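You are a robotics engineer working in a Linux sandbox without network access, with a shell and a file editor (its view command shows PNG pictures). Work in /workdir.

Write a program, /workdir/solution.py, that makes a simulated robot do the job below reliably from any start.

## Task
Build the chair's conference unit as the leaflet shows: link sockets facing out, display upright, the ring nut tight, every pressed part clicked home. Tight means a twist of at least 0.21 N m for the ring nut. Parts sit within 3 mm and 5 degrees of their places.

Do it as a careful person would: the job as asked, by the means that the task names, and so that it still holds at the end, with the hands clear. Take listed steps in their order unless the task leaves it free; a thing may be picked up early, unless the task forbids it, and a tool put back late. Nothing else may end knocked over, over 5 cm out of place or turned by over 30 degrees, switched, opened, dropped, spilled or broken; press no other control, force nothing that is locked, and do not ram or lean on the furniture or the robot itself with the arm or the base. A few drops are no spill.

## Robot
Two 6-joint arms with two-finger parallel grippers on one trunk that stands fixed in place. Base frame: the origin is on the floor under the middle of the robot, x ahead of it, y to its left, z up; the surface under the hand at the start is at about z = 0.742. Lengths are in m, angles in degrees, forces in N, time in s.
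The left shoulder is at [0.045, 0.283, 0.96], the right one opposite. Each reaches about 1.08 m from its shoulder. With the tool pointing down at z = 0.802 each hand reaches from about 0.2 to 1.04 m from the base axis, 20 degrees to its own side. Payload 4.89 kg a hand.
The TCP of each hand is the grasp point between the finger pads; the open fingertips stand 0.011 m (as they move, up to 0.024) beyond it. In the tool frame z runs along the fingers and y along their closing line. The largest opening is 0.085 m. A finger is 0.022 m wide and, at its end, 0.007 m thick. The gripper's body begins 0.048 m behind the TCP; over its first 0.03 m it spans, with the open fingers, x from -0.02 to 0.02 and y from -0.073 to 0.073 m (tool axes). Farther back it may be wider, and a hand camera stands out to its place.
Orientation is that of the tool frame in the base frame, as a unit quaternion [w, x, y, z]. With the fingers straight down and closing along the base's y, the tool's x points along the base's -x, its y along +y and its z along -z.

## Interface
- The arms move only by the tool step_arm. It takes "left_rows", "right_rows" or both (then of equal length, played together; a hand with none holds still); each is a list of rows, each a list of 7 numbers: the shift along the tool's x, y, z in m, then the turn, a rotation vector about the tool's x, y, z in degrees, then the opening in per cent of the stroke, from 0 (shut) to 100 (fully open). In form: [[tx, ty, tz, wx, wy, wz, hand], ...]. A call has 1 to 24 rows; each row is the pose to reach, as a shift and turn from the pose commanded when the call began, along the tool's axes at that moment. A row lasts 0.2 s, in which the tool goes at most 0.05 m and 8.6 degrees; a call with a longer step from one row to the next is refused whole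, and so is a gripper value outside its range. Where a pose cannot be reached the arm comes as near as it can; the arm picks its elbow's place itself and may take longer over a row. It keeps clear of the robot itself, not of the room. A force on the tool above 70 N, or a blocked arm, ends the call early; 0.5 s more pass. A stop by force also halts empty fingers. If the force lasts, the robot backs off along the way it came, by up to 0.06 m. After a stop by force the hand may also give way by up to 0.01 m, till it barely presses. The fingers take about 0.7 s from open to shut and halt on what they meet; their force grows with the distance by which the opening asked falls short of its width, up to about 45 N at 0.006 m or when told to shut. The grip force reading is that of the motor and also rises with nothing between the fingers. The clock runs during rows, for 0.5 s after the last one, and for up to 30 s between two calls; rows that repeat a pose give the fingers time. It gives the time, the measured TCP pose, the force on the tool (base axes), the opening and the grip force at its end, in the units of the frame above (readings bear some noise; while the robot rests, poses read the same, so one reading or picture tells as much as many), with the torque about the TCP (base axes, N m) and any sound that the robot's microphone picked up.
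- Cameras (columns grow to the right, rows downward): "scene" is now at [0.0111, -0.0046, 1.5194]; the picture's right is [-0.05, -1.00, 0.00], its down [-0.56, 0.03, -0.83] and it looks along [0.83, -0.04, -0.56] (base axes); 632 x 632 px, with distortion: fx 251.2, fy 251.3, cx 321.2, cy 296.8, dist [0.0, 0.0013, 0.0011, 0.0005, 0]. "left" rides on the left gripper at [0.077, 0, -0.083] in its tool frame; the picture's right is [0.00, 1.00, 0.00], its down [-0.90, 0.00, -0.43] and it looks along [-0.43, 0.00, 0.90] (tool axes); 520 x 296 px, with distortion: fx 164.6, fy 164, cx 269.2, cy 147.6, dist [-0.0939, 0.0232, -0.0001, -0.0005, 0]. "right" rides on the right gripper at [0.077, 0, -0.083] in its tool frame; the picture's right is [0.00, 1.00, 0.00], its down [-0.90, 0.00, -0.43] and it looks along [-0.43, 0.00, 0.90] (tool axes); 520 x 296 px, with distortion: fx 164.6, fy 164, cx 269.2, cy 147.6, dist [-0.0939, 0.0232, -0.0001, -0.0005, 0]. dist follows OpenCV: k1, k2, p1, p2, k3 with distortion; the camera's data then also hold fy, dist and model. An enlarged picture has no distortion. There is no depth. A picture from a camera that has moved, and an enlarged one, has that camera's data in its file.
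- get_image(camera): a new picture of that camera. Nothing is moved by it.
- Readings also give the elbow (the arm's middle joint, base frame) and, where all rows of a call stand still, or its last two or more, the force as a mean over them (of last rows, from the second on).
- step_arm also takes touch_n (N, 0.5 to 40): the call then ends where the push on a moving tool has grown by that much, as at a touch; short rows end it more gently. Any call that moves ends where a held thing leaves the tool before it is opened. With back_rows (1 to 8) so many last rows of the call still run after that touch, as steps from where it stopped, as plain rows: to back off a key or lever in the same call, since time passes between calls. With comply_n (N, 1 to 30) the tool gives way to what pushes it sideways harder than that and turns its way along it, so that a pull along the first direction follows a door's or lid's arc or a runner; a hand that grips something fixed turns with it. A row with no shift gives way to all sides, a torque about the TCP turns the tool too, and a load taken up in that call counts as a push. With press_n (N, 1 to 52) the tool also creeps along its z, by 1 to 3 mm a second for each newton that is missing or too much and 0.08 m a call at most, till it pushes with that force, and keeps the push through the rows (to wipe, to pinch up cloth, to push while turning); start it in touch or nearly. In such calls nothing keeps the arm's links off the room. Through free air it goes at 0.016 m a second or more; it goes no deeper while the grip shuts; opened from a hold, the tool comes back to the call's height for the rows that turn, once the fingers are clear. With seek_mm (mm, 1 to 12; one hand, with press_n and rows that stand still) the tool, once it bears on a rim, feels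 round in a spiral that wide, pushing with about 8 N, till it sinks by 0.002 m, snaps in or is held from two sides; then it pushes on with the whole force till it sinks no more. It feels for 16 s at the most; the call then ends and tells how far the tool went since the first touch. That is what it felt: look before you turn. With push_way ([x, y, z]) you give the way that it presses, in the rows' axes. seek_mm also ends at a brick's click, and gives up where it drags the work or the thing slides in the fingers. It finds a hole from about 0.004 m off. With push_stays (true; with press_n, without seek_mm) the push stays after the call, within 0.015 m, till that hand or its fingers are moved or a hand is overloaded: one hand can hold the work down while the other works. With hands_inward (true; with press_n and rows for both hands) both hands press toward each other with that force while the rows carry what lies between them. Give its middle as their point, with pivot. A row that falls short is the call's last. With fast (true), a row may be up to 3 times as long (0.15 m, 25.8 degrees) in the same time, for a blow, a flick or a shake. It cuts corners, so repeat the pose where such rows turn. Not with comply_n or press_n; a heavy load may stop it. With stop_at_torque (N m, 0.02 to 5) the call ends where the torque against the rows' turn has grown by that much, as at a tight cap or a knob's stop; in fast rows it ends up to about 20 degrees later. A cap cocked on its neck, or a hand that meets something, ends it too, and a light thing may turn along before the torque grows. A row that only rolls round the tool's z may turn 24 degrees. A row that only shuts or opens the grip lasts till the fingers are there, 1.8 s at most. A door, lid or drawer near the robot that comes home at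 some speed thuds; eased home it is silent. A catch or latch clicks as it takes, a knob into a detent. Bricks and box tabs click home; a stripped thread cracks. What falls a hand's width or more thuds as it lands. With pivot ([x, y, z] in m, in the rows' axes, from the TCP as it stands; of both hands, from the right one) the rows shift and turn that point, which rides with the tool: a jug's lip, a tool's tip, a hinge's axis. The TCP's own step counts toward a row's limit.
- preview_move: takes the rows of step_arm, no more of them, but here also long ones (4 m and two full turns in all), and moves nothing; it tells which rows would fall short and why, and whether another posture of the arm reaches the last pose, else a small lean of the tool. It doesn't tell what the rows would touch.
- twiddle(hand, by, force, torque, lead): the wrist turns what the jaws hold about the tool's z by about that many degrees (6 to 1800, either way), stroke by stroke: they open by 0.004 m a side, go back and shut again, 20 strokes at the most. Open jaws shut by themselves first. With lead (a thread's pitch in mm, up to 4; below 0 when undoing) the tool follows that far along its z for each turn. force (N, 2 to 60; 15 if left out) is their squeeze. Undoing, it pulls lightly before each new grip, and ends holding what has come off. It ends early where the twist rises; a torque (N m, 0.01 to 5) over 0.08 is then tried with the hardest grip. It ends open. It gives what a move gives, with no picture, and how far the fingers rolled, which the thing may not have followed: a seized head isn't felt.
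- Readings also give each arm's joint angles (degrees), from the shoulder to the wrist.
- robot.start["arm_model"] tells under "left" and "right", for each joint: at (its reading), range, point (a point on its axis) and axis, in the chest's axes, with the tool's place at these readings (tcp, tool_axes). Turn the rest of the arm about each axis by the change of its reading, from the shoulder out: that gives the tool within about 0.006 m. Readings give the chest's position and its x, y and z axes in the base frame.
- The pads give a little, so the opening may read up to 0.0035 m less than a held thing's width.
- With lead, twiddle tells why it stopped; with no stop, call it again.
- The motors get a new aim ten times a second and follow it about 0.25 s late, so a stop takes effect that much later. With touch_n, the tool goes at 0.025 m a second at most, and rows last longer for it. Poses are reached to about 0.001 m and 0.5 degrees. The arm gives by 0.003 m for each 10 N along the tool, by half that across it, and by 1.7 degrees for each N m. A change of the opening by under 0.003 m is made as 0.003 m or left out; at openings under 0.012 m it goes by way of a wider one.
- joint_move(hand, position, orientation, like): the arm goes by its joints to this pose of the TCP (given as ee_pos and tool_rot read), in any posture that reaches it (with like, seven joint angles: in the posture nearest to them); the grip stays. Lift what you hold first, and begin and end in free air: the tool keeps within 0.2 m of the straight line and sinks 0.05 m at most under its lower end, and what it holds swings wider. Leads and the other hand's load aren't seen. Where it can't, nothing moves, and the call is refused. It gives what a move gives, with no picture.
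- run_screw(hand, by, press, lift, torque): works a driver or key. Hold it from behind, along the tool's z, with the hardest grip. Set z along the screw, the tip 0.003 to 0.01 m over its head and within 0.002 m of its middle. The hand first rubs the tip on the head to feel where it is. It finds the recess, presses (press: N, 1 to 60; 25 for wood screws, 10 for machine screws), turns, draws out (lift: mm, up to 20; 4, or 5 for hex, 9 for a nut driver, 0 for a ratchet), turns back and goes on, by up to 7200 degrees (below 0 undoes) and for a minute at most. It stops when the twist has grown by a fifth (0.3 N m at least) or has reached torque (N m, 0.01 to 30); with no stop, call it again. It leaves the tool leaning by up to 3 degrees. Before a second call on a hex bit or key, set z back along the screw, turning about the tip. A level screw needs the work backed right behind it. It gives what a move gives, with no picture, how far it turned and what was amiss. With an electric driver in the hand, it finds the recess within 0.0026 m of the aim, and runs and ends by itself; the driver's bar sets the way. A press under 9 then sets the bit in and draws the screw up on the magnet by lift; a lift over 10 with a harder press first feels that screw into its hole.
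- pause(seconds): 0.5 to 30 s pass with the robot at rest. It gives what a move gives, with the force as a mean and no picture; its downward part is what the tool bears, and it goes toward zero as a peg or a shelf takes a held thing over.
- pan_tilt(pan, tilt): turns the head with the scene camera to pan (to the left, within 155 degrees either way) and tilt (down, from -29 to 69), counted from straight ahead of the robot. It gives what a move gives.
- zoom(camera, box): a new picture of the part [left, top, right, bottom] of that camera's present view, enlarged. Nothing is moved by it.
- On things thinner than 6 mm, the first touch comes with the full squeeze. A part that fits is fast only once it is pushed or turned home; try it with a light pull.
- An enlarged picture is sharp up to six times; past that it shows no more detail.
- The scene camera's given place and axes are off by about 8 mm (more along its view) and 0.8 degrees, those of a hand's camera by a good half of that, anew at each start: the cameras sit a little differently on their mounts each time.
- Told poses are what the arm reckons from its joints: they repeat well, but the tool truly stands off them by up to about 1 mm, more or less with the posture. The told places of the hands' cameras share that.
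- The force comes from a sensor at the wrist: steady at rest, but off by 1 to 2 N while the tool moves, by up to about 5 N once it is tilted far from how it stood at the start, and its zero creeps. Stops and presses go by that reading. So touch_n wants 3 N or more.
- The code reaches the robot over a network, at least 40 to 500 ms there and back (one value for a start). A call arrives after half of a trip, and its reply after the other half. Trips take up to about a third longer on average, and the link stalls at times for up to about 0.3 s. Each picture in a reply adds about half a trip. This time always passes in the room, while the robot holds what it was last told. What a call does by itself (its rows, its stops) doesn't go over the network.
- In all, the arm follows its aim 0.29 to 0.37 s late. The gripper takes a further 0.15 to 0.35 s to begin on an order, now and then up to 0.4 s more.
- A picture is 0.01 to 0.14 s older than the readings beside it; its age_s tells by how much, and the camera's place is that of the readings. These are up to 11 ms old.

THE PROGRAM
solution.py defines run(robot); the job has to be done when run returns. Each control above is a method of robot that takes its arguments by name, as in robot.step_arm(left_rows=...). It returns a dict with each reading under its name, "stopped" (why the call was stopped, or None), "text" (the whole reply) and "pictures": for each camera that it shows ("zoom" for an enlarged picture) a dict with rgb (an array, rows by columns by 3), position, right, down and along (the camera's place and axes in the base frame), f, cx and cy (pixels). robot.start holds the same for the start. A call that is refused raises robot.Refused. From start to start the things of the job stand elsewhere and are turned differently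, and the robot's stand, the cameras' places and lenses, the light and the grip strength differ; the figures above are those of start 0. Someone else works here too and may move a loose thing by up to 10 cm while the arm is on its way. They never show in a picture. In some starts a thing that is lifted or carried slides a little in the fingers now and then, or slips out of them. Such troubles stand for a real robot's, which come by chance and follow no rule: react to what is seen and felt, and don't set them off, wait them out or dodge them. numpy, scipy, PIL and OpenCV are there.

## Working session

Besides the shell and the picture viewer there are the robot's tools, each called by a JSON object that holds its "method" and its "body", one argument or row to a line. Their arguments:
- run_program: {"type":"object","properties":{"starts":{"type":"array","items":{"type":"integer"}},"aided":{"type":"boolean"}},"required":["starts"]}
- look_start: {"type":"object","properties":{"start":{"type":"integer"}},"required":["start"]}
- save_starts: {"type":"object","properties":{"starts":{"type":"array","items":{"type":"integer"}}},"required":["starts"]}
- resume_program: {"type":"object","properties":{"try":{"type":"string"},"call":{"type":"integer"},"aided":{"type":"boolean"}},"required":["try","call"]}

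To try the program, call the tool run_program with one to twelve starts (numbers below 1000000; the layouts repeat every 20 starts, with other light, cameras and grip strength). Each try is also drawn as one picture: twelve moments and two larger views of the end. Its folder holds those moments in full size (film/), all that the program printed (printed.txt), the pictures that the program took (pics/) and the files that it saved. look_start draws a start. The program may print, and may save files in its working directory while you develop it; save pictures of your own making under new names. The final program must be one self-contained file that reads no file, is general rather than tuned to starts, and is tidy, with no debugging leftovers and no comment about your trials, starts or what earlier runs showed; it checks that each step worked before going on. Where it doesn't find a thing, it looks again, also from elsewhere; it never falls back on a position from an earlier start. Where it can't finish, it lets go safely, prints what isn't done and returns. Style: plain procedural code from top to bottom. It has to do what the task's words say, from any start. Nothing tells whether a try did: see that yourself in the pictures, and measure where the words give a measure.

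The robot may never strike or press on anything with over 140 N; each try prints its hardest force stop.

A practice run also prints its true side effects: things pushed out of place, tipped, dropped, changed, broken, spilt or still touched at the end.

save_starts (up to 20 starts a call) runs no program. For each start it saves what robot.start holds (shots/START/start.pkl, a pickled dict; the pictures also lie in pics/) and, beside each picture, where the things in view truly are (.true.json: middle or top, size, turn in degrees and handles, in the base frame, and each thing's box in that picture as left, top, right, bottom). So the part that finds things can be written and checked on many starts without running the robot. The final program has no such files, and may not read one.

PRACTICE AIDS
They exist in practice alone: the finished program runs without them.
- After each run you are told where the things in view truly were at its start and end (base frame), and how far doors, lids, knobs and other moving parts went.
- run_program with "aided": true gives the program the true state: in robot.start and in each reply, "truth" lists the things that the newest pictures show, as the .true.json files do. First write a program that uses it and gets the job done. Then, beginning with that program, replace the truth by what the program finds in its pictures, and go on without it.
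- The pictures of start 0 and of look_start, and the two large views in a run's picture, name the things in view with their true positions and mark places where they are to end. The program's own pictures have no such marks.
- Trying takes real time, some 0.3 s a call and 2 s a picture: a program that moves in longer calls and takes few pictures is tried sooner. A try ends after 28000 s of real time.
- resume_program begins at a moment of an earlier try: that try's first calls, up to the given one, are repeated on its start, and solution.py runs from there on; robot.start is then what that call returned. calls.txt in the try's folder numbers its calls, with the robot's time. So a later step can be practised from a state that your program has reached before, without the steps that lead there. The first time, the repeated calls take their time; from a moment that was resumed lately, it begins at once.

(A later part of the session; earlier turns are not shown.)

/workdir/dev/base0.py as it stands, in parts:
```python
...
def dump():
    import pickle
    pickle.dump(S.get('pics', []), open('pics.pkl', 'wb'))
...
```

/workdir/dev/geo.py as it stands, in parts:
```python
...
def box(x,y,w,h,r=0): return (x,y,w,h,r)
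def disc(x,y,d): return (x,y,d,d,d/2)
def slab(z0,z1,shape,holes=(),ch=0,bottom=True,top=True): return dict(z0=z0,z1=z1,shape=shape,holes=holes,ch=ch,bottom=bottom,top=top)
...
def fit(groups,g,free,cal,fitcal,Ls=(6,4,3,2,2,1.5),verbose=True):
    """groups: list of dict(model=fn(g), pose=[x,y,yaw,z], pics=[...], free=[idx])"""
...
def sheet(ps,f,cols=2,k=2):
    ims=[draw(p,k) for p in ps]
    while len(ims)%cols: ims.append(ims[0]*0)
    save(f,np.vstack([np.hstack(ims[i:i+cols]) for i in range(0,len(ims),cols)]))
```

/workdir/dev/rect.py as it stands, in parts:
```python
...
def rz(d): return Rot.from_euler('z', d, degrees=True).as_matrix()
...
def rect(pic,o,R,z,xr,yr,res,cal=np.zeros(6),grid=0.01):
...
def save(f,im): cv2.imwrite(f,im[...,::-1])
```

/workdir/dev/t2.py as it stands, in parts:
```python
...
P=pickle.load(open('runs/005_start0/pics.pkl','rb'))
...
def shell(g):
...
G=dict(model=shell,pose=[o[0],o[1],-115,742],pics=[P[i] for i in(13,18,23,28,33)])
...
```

View /workdir/pics/r.png

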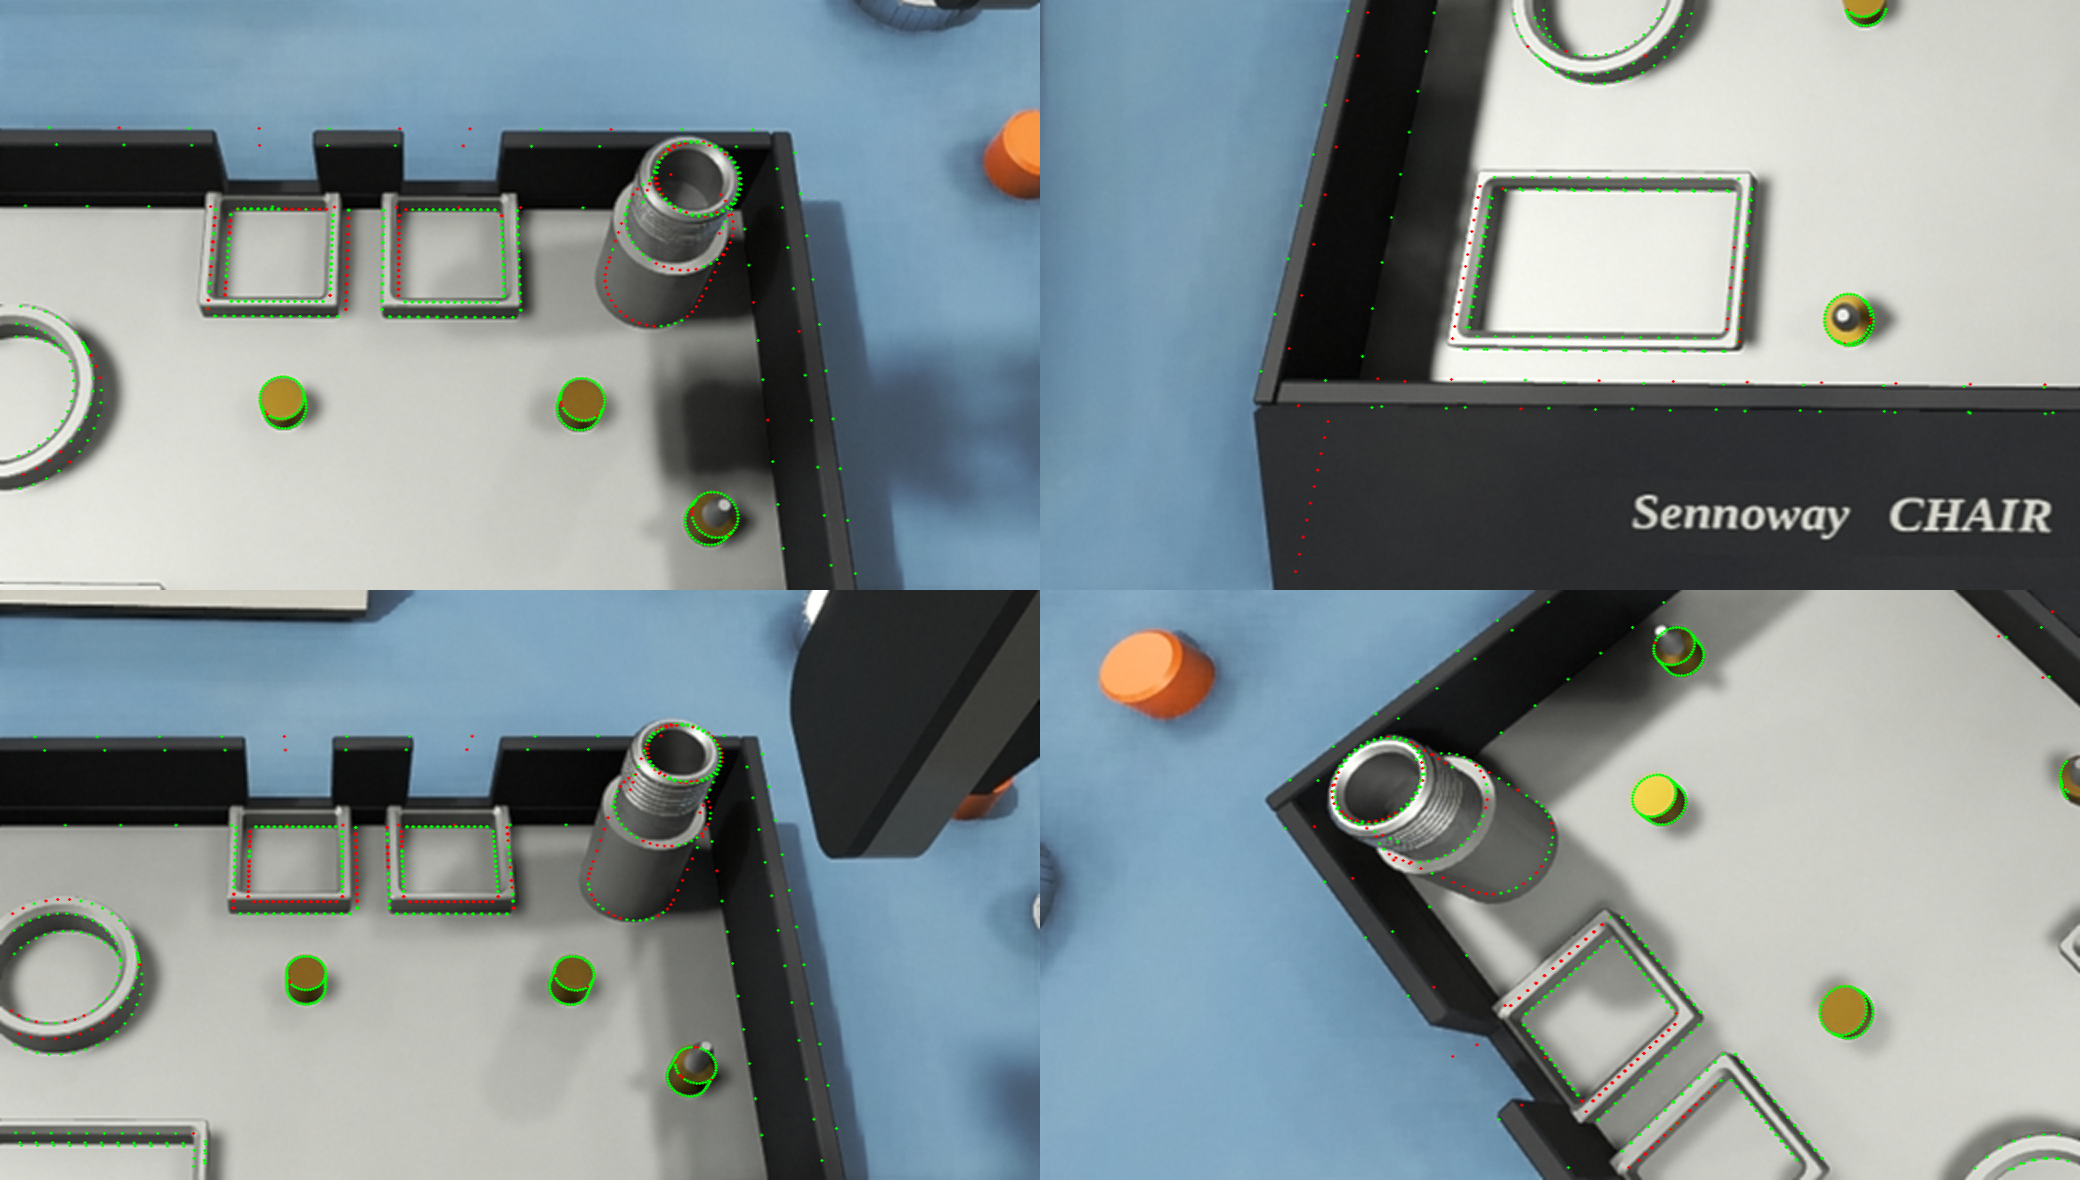

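```bash
cd /workdir; sed -i 's/np.sqrt(p\[.rgb.\].astype(np.float32))\*16/p["rgb"].astype(np.float32)/' dev/geo.py; cat > dev/t3.py <<'EOF'
import sys; sys.path.insert(0,'dev')
from t2 import *
_,cal,q=pickle.load(open('dev/shellfit.pkl','rb'))
g.update(H=30,rx=-58,ry=16,ro=37,ri=29,rh=10,bx=-52,by=-38,bw=56,bd=34,bt=3,bh=9,s1=-6,s2=32,sy=50,sw=29,sd=29,st=3,sh=9,p1x=-2,p1y=15,p2x=58,p2y=15,p3x=82,p3y=-49,q1x=-2,q1y=-49,q2x=82,q2y=-8,tx=74,ty=44,td=22,th=32,ud=18,ui=12,uh=53,fy=-98)
G['pose']=q; G['pics']=P[13:43]
g,cal=fit([G],g,['H','ph','pd'],cal,['right'],Ls=(2,1.5))
g,cal=fit([G],g,[k for k in g if k not in('W','D','fz','fl','wt','st','bt')],cal,['right'],Ls=(3,2,2,2,1.5,1.5,1.5))
print(cal['right']*1e3,G['pose'],o); print({k:round(float(v),2) for k,v in g.items()})
pickle.dump((g,cal,G['pose']),open('dev/shellfit.pkl','wb'))
sheet([P[i] for i in(17,14,22,37)],'pics/r.png')
EOF
time python3 dev/t3.py
```

```text
L 2 n 20401 med 0.486
L 1.5 n 19851 med 0.405
L 3 n 21413 med 0.483
L 2 n 20873 med 0.393
L 2 n 20895 med 0.364
L 2 n 20884 med 0.358
L 1.5 n 20349 med 0.344
L 1.5 n 20319 med 0.334
L 1.5 n 20275 med 0.332
[ 1.595  0.545  8.653 -2.855  8.792  4.471] [ 855.027   20.481 -115.431  742.   ] [854.954  21.027   0.   ]
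{'H': 29.6, 'W': 200.0, 'D': 130.0, 'wt': 3.0, 'fl': 3.0, 'rx': -57.84, 'ry': 15.75, 'ro': 36.11, 'ri': 28.76, 'rh': 11.07, 'bx': -51.99, 'by': -38.21, 'bw': 56.09, 'bd': 33.24, 'bt': 3.0, 'bh': 9.86, 's1': -5.97, 's2': 31.97, 'sy': 49.24, 'sw': 28.65, 'sd': 28.51, 'st': 3.0, 'sh': 9.32, 'p1x': -1.93, 'p1y': 14.8, 'p2x': 58.01, 'p2y': 14.84, 'p3x': 81.98, 'p3y': -49.15, 'q1x': -1.94, 'q1y': -49.17, 'q2x': 82.0, 'q2y': -8.12, 'pd': 8.82, 'ph': 9.78, 'tx': 74.1, 'ty': 43.81, 'td': 22.0, 'th': 30.98, 'ud': 17.34, 'ui': 13.47, 'uh': 52.13, 'fy': -98.91, 'fz': 3.0}
real	0m28.105s
user	0m28.959s
sys	0m0.152s
```

View /workdir/pics/r.png

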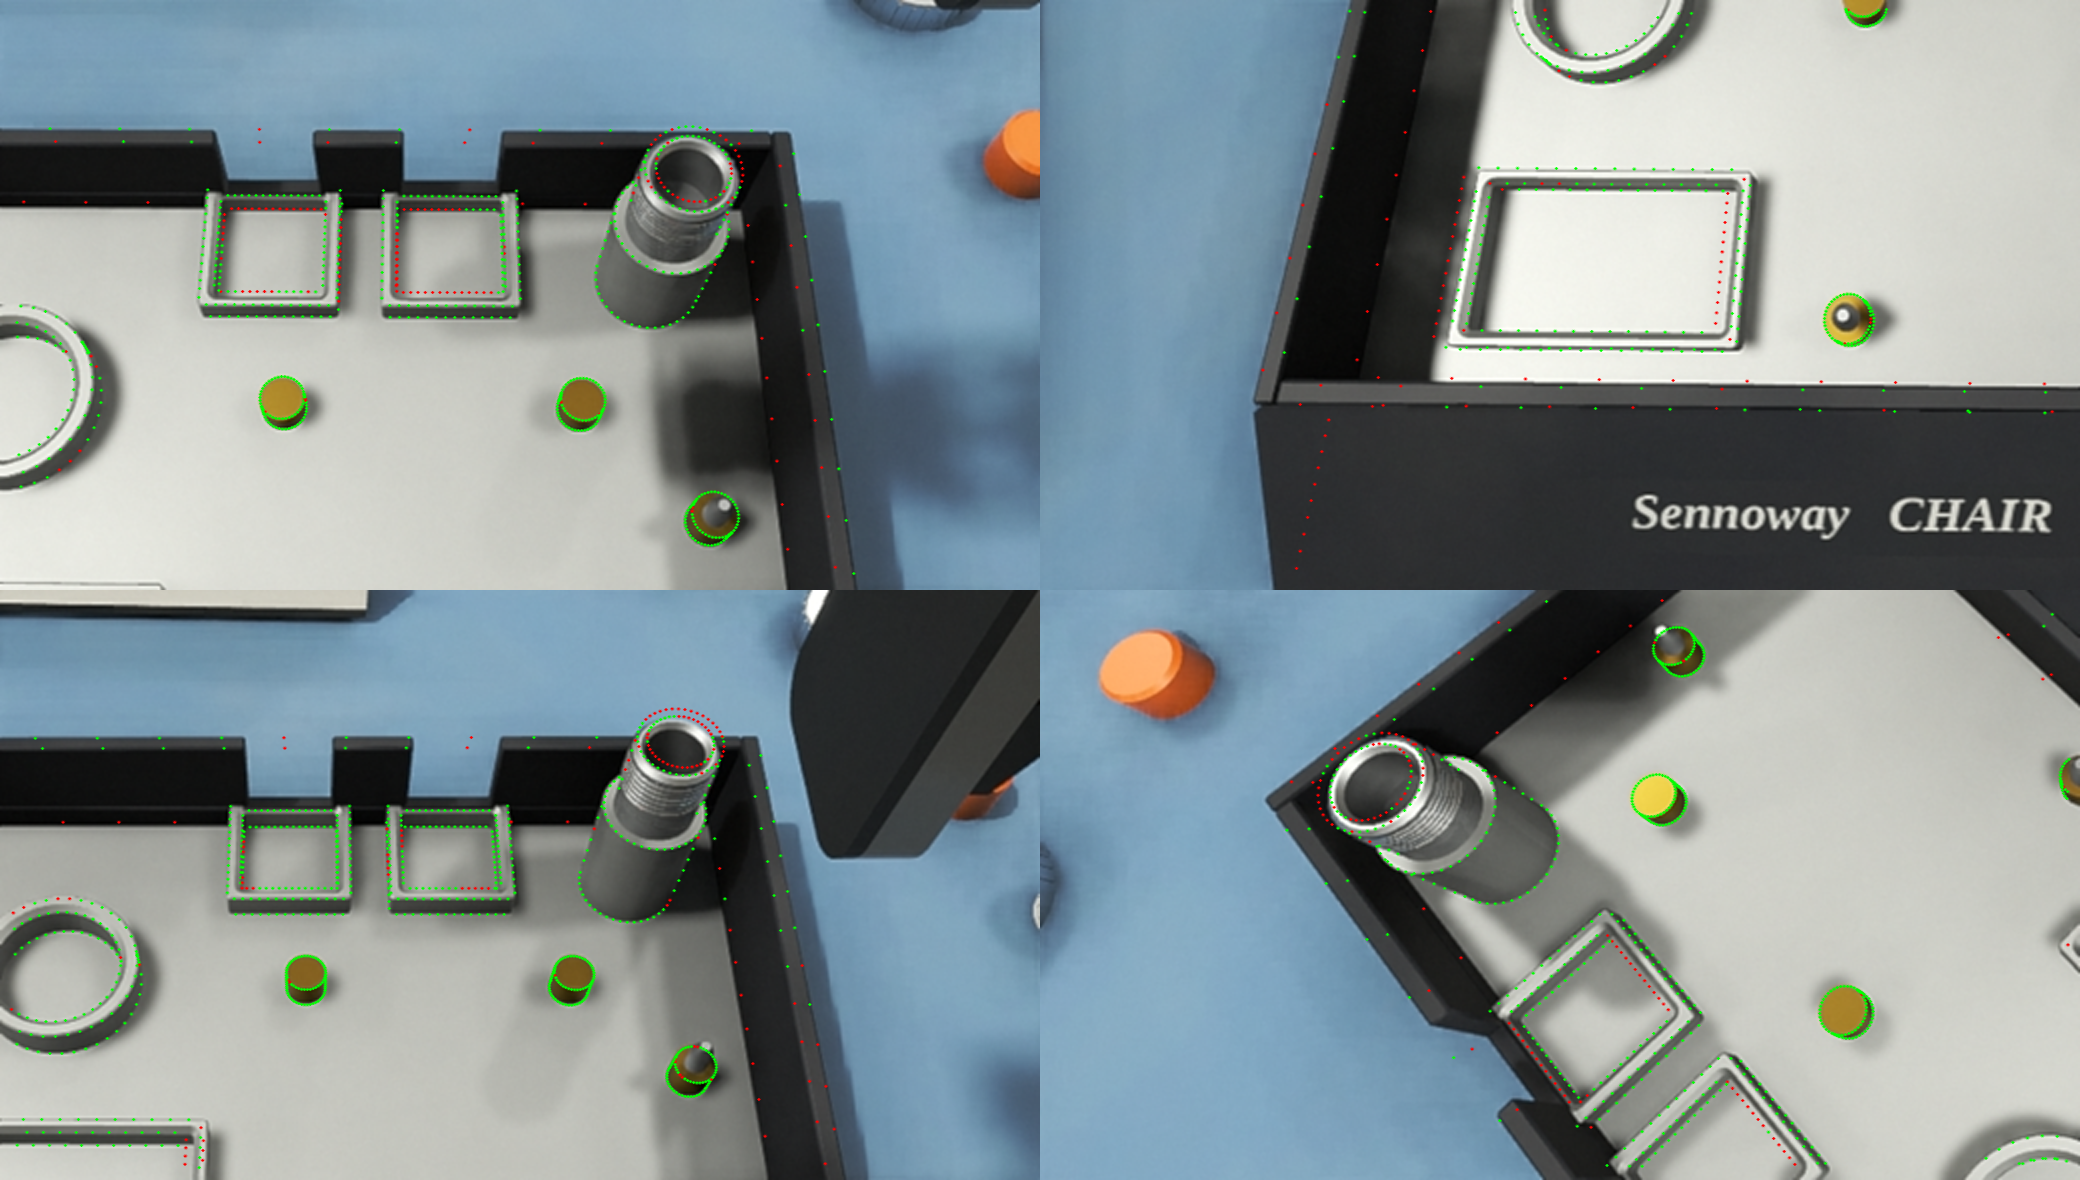

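```bash
cd /workdir; cat > dev/t4.py <<'EOF'
import sys; sys.path.insert(0,'dev')
from t2 import *
g,cal,q=pickle.load(open('dev/shellfit.pkl','rb'))
g.update(wt=4,ud=17,ui=11.5,uh=50.5,uc=1,bt=3.5,st=3,rc=0.8,tz=742)
g.update(kd=16,kh=12,kc=1,bw2=24,bd2=18,rw=44,rd=18,nd=28,ni=17,nh=10,nc=0.7,gd=53,gh=14,gc=1.5,gz=8,sw2=22,sd2=22,sh2=21,sc=0.6,yw=18,yz=18,yd=5,knd=18,knh=15,knc=1,blc=0.8,dd=44,dh=30,dz=20,dc=1)
def shell2(g):
    M=shell(g)[:-1]
    M[-1]['ch']=g['uc']
    for k in(1,2,3,4): M[k]['ch']=g['rc']
    return M
G=dict(model=shell2,pose=q,pics=P[13:43],free=[0,1,2,3])
gs=[G,
 dict(model=lambda g:[slab(0,g['kh'],disc(0,0,g['kd']),ch=g['kc'])],pose=[666,-138,0,742],pics=P[58:61],free=[0,1]),
 dict(model=lambda g:[slab(0,g['kh'],box(0,0,g['bw2'],g['bd2'],2),ch=g['kc'])],pose=[759,-286,-59,742],pics=P[61:64]),
 dict(model=lambda g:[slab(0,g['kh'],box(0,0,g['rw'],g['rd'],2),ch=g['kc'])],pose=[677,-347,-142,742],pics=P[64:67]),
 dict(model=lambda g:[slab(0,g['nh'],disc(0,0,g['nd']),[disc(0,0,g['ni'])],ch=g['nc'])],pose=[908,-165,0,742],pics=P[52:55],free=[0,1]),
 dict(model=lambda g:[slab(g['gz'],g['gh'],disc(0,0,g['gd']),ch=g['gc'])],pose=[813,-223,0,742],pics=P[55:58],free=[0,1]),
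 dict(model=lambda g:[slab(0,g['sh2'],box(0,0,g['sw2'],g['sd2']),ch=g['sc']),slab(7,g['yz'],box(0,11+g['yd']/2,g['yw'],g['yd']),bottom=False)],pose=[847.6,-328.3,-107,742],pics=P[46:49]),
 dict(model=lambda g:[slab(0,g['knh'],disc(0,0,g['knd']),ch=g['knc'])],pose=[810,-160,0,742],pics=P[67:70],free=[0,1]),
 dict(model=lambda g:[slab(0,22,box(0,0,48,26),ch=g['blc'])],pose=[975,-168,-73,742],pics=P[43:45]),
 dict(model=lambda g:[slab(g['dz'],g['dh'],disc(0,0,g['dd']),ch=g['dc'])],pose=[1014,-321,0,742],pics=P[49:52],free=[0,1]),
]
for k in(1,2,3): gs[k]['free']=gs[k].get('free',[0,1,2])+[3]
g,cal=fit(gs[1:],g,[],cal,[],Ls=(12,8,6,4,3))
for G in gs: print(G['pose'])
g,cal=fit(gs[1:],g,[k for k in g if k in 'kd kh kc bw2 bd2 rw rd nd ni nh nc gd gh gc gz sw2 sd2 sh2 sc yw yz yd knd knh knc blc dd dh dz dc'.split()],cal,[],Ls=(6,4,3,3,2,2))
for G in gs: print(G['pose'])
g,cal=fit(gs[:1],g,'H wt ro ri rh bw bd bt bh sy sw sd st sh ph td th ud ui uh uc rc'.split(),cal,[],Ls=(3,2,2,1.5,1.5))
print(cal['right']*1e3,gs[0]['pose'],o); print({k:round(float(v),2) for k,v in g.items()})
sheet([P[i] for i in(44,47,49,50,53,56,59,62,65,68,17,37)],'pics/r.png',4,1)
EOF
time python3 dev/t4.py
```

```text
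L 12 n 3436 med 3.818
L 8 n 3220 med 1.943
L 6 n 3029 med 1.399
L 4 n 2738 med 1.005
L 3 n 2507 med 0.849
[ 855.027   20.481 -115.431  742.   ]
[ 666.344 -138.584    0.     739.076]
[ 759.261 -286.301  -59.341  739.289]
[ 677.263 -346.83  -142.193  739.596]
[ 907.714 -164.823    0.     742.   ]
[ 813.047 -222.663    0.     742.   ]
[ 848.459 -328.755 -106.483  742.   ]
[ 809.732 -161.079    0.     742.   ]
[ 974.694 -167.214  -72.743  742.   ]
[1012.727 -321.332    0.     742.   ]
L 6 n 3056 med 1.213
L 4 n 3234 med 0.878
L 3 n 3158 med 0.568
L 3 n 3217 med 0.466
L 2 n 3025 med 0.386
L 2 n 2981 med 0.32
[ 855.027   20.481 -115.431  742.   ]
[ 666.319 -138.563    0.     739.685]
[ 759.236 -286.366  -59.369  739.351]
[ 677.157 -346.874 -142.241  739.597]
[ 907.796 -165.109    0.     742.   ]
[ 813.157 -222.417    0.     742.   ]
[ 848.312 -328.738 -106.459  742.   ]
[ 810.606 -160.432    0.     742.   ]
[ 974.55  -167.633  -72.955  742.   ]
[1013.5   -320.993    0.     742.   ]
L 3 n 28399 med 0.527
L 2 n 28540 med 0.449
L 2 n 28684 med 0.417
L 1.5 n 28224 med 0.379
L 1.5 n 28118 med 0.364
[ 1.595  0.545  8.653 -2.855  8.792  4.471] [ 855.025   20.47  -115.435  741.794] [854.954  21.027   0.   ]
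{'H': 30.38, 'W': 200.0, 'D': 130.0, 'wt': 3.79, 'fl': 3.0, 'rx': -57.84, 'ry': 15.75, 'ro': 36.13, 'ri': 28.75, 'rh': 11.29, 'bx': -51.99, 'by': -38.21, 'bw': 55.91, 'bd': 31.99, 'bt': 2.41, 'bh': 9.4, 's1': -5.97, 's2': 31.97, 'sy': 49.21, 'sw': 28.36, 'sd': 28.41, 'st': 2.69, 'sh': 9.22, 'p1x': -1.93, 'p1y': 14.8, 'p2x': 58.01, 'p2y': 14.84, 'p3x': 81.98, 'p3y': -49.15, 'q1x': -1.94, 'q1y': -49.17, 'q2x': 82.0, 'q2y': -8.12, 'pd': 8.82, 'ph': 9.98, 'tx': 74.1, 'ty': 43.81, 'td': 21.96, 'th': 31.13, 'ud': 17.59, 'ui': 12.39, 'uh': 50.69, 'fy': -98.91, 'fz': 3.0, 'uc': 1.45, 'rc': 0.02, 'tz': 742.0, 'kd': 16.91, 'kh': 11.91, 'kc': 1.21, 'bw2': 23.61, 'bd2': 18.0, 'rw': 43.93, 'rd': 17.99, 'nd': 29.19, 'ni': 19.12, 'nh': 7.19, 'nc': -0.01, 'gd': 53.23, 'gh': 11.84, 'gc': 1.58, 'gz': 7.6, 'sw2': 21.98, 'sd2': 21.65, 'sh2': 18.16, 'sc': 0.4, 'yw': 17.95, 'yz': 17.66, 'yd': 5.06, 'knd': 20.13, 'knh': 12.27, 'knc': 1.05, 'blc': 0.0, 'dd': 45.77, 'dh': 28.44, 'dz': 18.28, 'dc': 1.19}
real	0m17.505s
user	0m19.219s
sys	0m0.184s
```

View /workdir/pics/r.png

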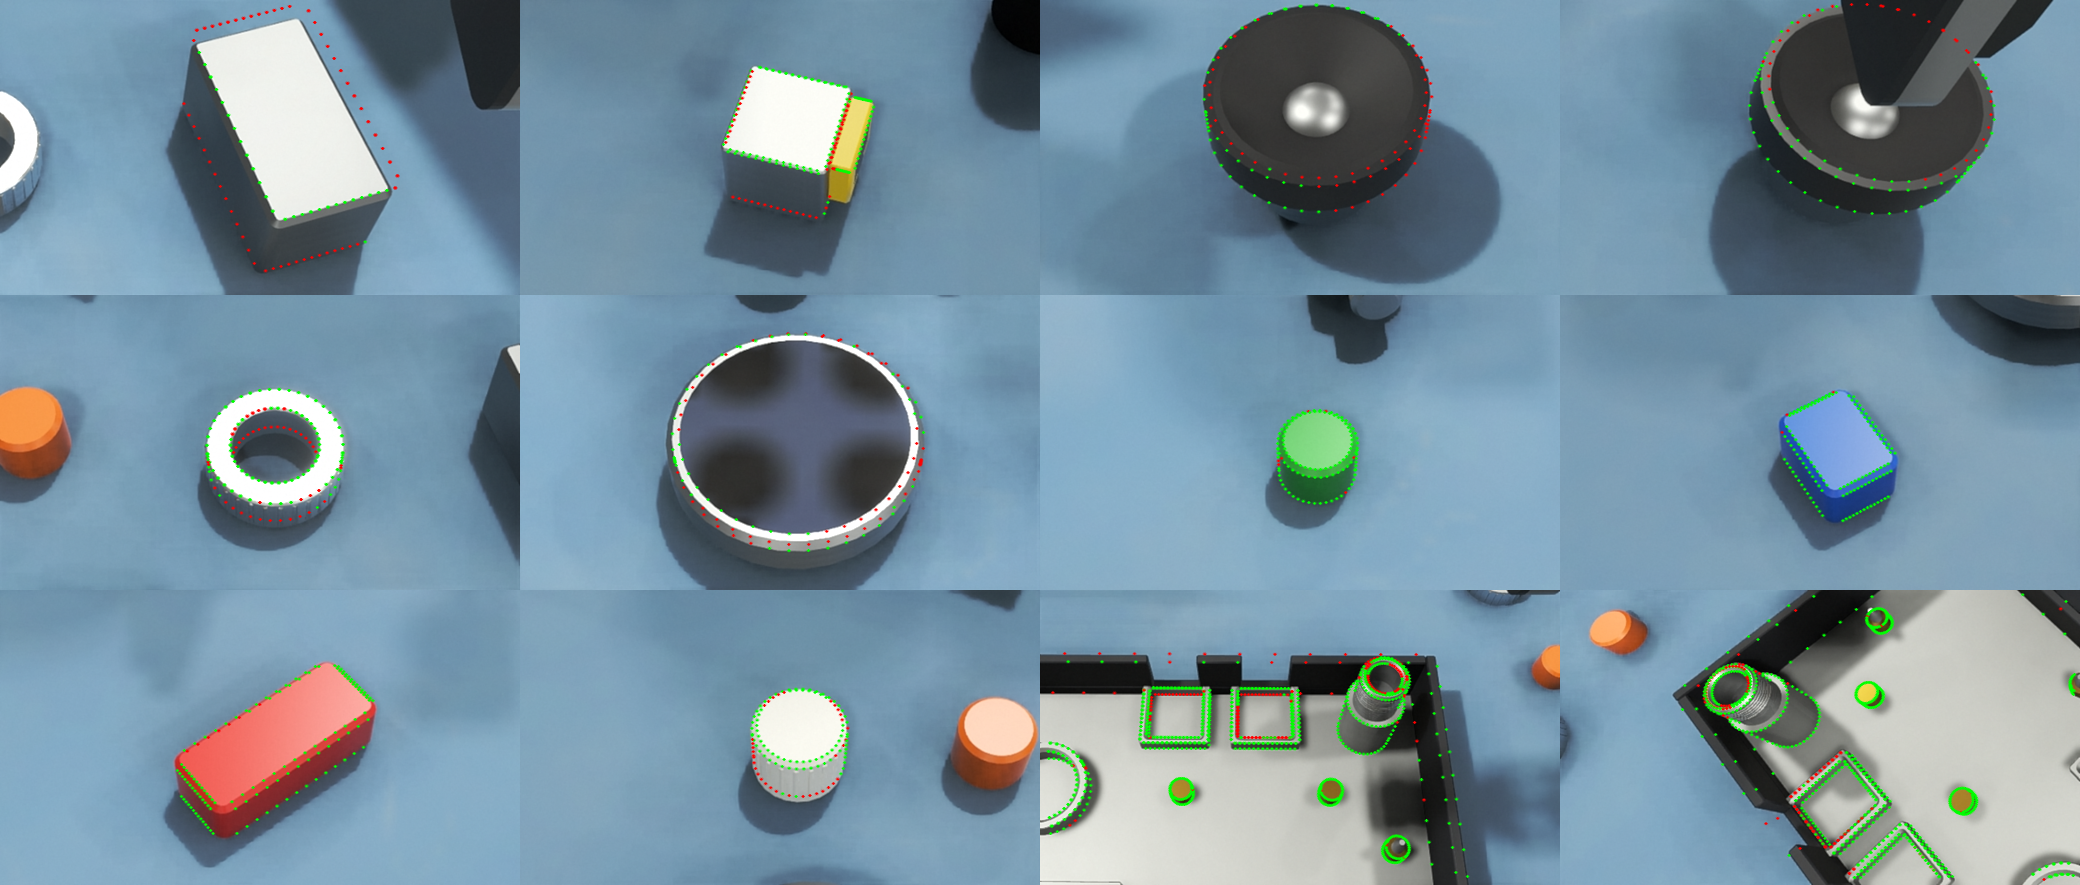

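```bash
cd /workdir; cat > dev/t5.py <<'EOF'
import sys; sys.path.insert(0,'dev')
from geo import *
P=pickle.load(open('runs/005_start0/pics.pkl','rb'))
ims=[rect(P[0],np.array([.93,.293,.742]),rz(-97),0.013,(-0.11,0.11),(-0.075,0.075),0.00022)]
b=rect(P[4],np.array([.691,.267,.742]),rz(-108),0.002,(-0.06,0.06),(-0.05,0.05),0.0001467)
d=rect(P[8],np.array([.807,.339,.742]),rz(-60),0.014,(-0.05,0.05),(-0.03,0.03),0.0001467)
W=np.zeros((1100,1830,3),np.uint8); W[:ims[0].shape[0],:ims[0].shape[1]]=ims[0]; W[:b.shape[0],1005:1005+b.shape[1]]=b; W[690:690+d.shape[0],:d.shape[1]]=d
save('pics/r.png',W)
EOF
python3 dev/t5.py
```

```text
(no output)
```

View /workdir/pics/r.png

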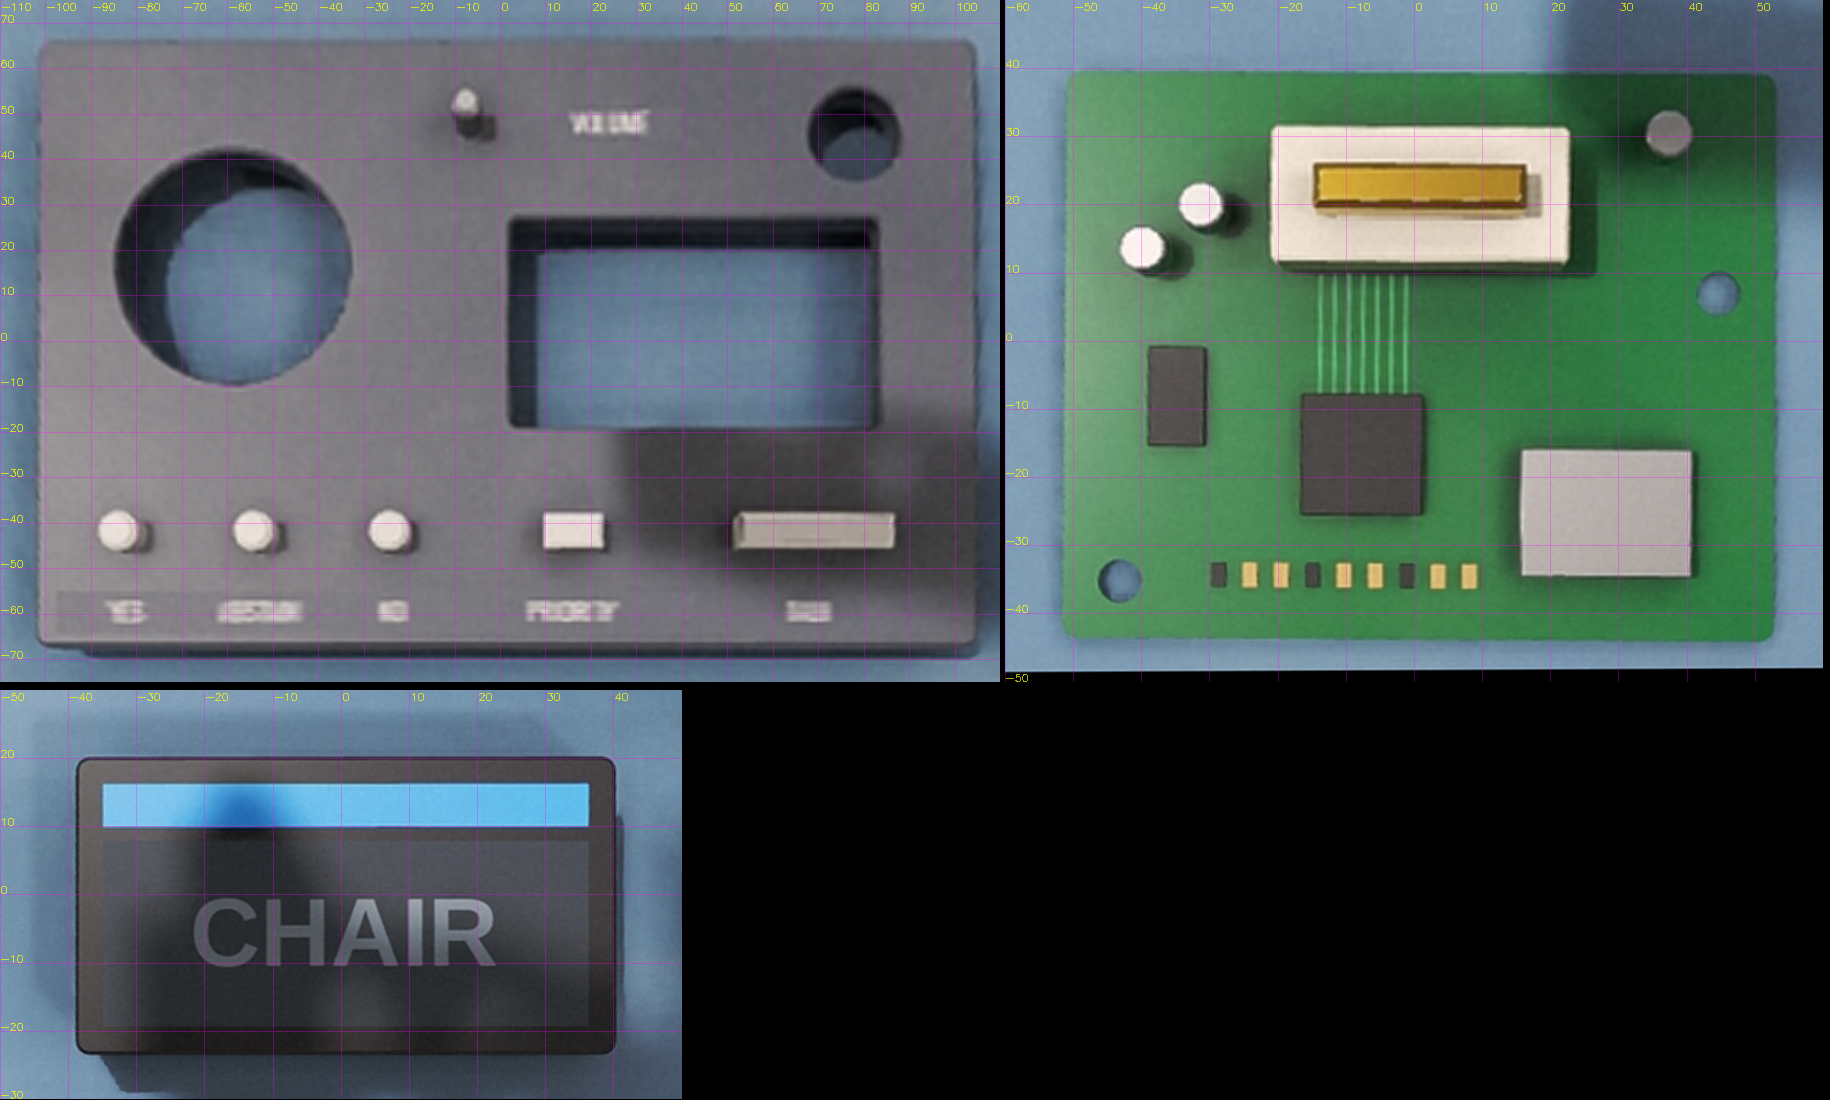

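```bash
cd /workdir; cat > dev/t6.py <<'EOF'
import sys; sys.path.insert(0,'dev')
from geo import *
P=pickle.load(open('runs/005_start0/pics.pkl','rb'))
g=dict(bt=2,h1x=-42,h1y=-32,h2x=42,h2y=9,hd=6,cy=21,cw=40,cd=18,cz=12,tw=28,td=6,tz=18,ix=-8,iy=-14,iw=17,iz=4,mx=26,my=-22,mw=24,md=18,mz=6,jx=-34,jy=-6,jw=8,jd=14,
 c1x=-29,c1y=19,c2x=-38,c2y=13,c3x=34,c3y=29,cc=6,ccz=10,
 dc=0.8,sy=14,sw=68,sd=6,
 Z=12,Z0=8,gx=-58,gy=16,gd=50,wx=40,wy=4,ww=78,wd=45,ox=74,oy=44,od=19.5,ky=-40,k1=-80,k2=-52,k3=-24,k4=15,k5=65,kd=9,kz=18,k4w=13,k5w=33,kdd=7,vx=-8,vy=46,vd=6,vz=22,pc=0.8)
def board(g):
    t=g['bt']
    return [slab(0,t,box(0,0,100,80,2),[disc(g['h1x'],g['h1y'],g['hd']),disc(g['h2x'],g['h2y'],g['hd'])],bottom=False),slab(t,g['cz'],box(0,g['cy'],g['cw'],g['cd'])),slab(g['cz'],g['tz'],box(0,g['cy'],g['tw'],g['td'])),
      slab(t,g['iz'],box(g['ix'],g['iy'],g['iw'],g['iw'])),slab(t,g['mz'],box(g['mx'],g['my'],g['mw'],g['md'])),slab(t,g['iz'],box(g['jx'],g['jy'],g['jw'],g['jd']))]+[slab(t,g['ccz'],disc(g[k+'x'],g[k+'y'],g['cc'])) for k in('c1','c2','c3')]
def disp(g): return [slab(0,14,box(0,0,76,42,2),ch=g['dc']),slab(14,14.02,box(0,g['sy'],g['sw'],g['sd']),bottom=False)]
def cover(g):
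    Z=g['Z']
    return [slab(g['Z0'],Z,box(0,0,200,130,2),[disc(g['gx'],g['gy'],g['gd']),box(g['wx'],g['wy'],g['ww'],g['wd'],1),disc(g['ox'],g['oy'],g['od'])],bottom=False)]+[slab(Z,g['kz'],disc(g[k],g['ky'],g['kd'])) for k in('k1','k2','k3')]+[slab(Z,g['kz'],box(g[k],g['ky'],g[k+'w'],g['kdd'])) for k in('k4','k5')]+[slab(Z,g['vz'],disc(g['vx'],g['vy'],g['vd']))]
gs=[dict(model=board,pose=[691,267,-108,742],pics=P[4:8]),dict(model=disp,pose=[807,339,-60,742],pics=P[8:12]),dict(model=cover,pose=[930,293,-97,742],pics=P[0:4])]
cal={'left':np.array([-0.001,0.002,0.007,0,0,0])}
g,cal=fit(gs[:2],g,[],cal,['left'],Ls=(12,8,6,4,3))
g,cal=fit(gs,g,[k for k in g if k not in('bt','Z0','pc')],cal,['left'],Ls=(4,4,3,3,2,2,2,1.5,1.5))
for G in gs: print(G['pose'])
print(cal['left']*1e3); print({k:round(float(v),2) for k,v in g.items()})
sheet([P[i] for i in(3,1,7,11)],'pics/r.png',2,2)
EOF
time python3 dev/t6.py
```

```text
L 12 n 3692 med 5.27
L 8 n 3789 med 1.461
L 6 n 3822 med 0.812
L 4 n 3823 med 0.625
L 3 n 3794 med 0.519
L 4 n 6551 med 0.693
L 4 n 6604 med 0.3
L 3 n 6626 med 0.289
L 3 n 6624 med 0.273
L 2 n 6575 med 0.267
L 2 n 6565 med 0.252
L 2 n 6566 med 0.251
L 1.5 n 6509 med 0.248
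L 1.5 n 6532 med 0.238
[ 690.904  267.003 -108.196  742.   ]
[807.193 339.153 -59.824 742.   ]
[930.763 291.937 -96.817 742.   ]
[-0.66  -3.202  9.019 -8.188  7.449 -0.287]
{'bt': 2.0, 'h1x': -41.93, 'h1y': -31.99, 'h2x': 41.94, 'h2y': 8.99, 'hd': 5.98, 'cy': 21.03, 'cw': 40.01, 'cd': 18.04, 'cz': 11.16, 'tw': 27.99, 'td': 6.01, 'tz': 16.56, 'ix': -7.94, 'iy': -13.92, 'iw': 17.48, 'iz': 2.44, 'mx': 25.98, 'my': -21.87, 'mw': 23.55, 'md': 17.33, 'mz': 4.46, 'jx': -33.98, 'jy': -5.96, 'jw': 8.48, 'jd': 14.3, 'c1x': -30.02, 'c1y': 19.89, 'c2x': -38.05, 'c2y': 13.91, 'c3x': 33.91, 'c3y': 29.95, 'cc': 5.9, 'ccz': 8.03, 'dc': 0.59, 'sy': 14.03, 'sw': 68.03, 'sd': 6.04, 'Z': 11.82, 'Z0': 8.0, 'gx': -58.57, 'gy': 15.06, 'gd': 50.19, 'wx': 39.47, 'wy': 2.93, 'ww': 79.19, 'wd': 45.37, 'ox': 73.57, 'oy': 42.97, 'od': 19.85, 'ky': -42.04, 'k1': -80.55, 'k2': -52.5, 'k3': -24.42, 'k4': 13.59, 'k5': 63.63, 'kd': 7.75, 'kz': 17.61, 'k4w': 12.23, 'k5w': 32.06, 'kdd': 7.24, 'vx': -8.4, 'vy': 45.06, 'vd': 4.74, 'vz': 20.43, 'pc': 0.8}
real	0m9.172s
user	0m10.284s
sys	0m0.096s
```

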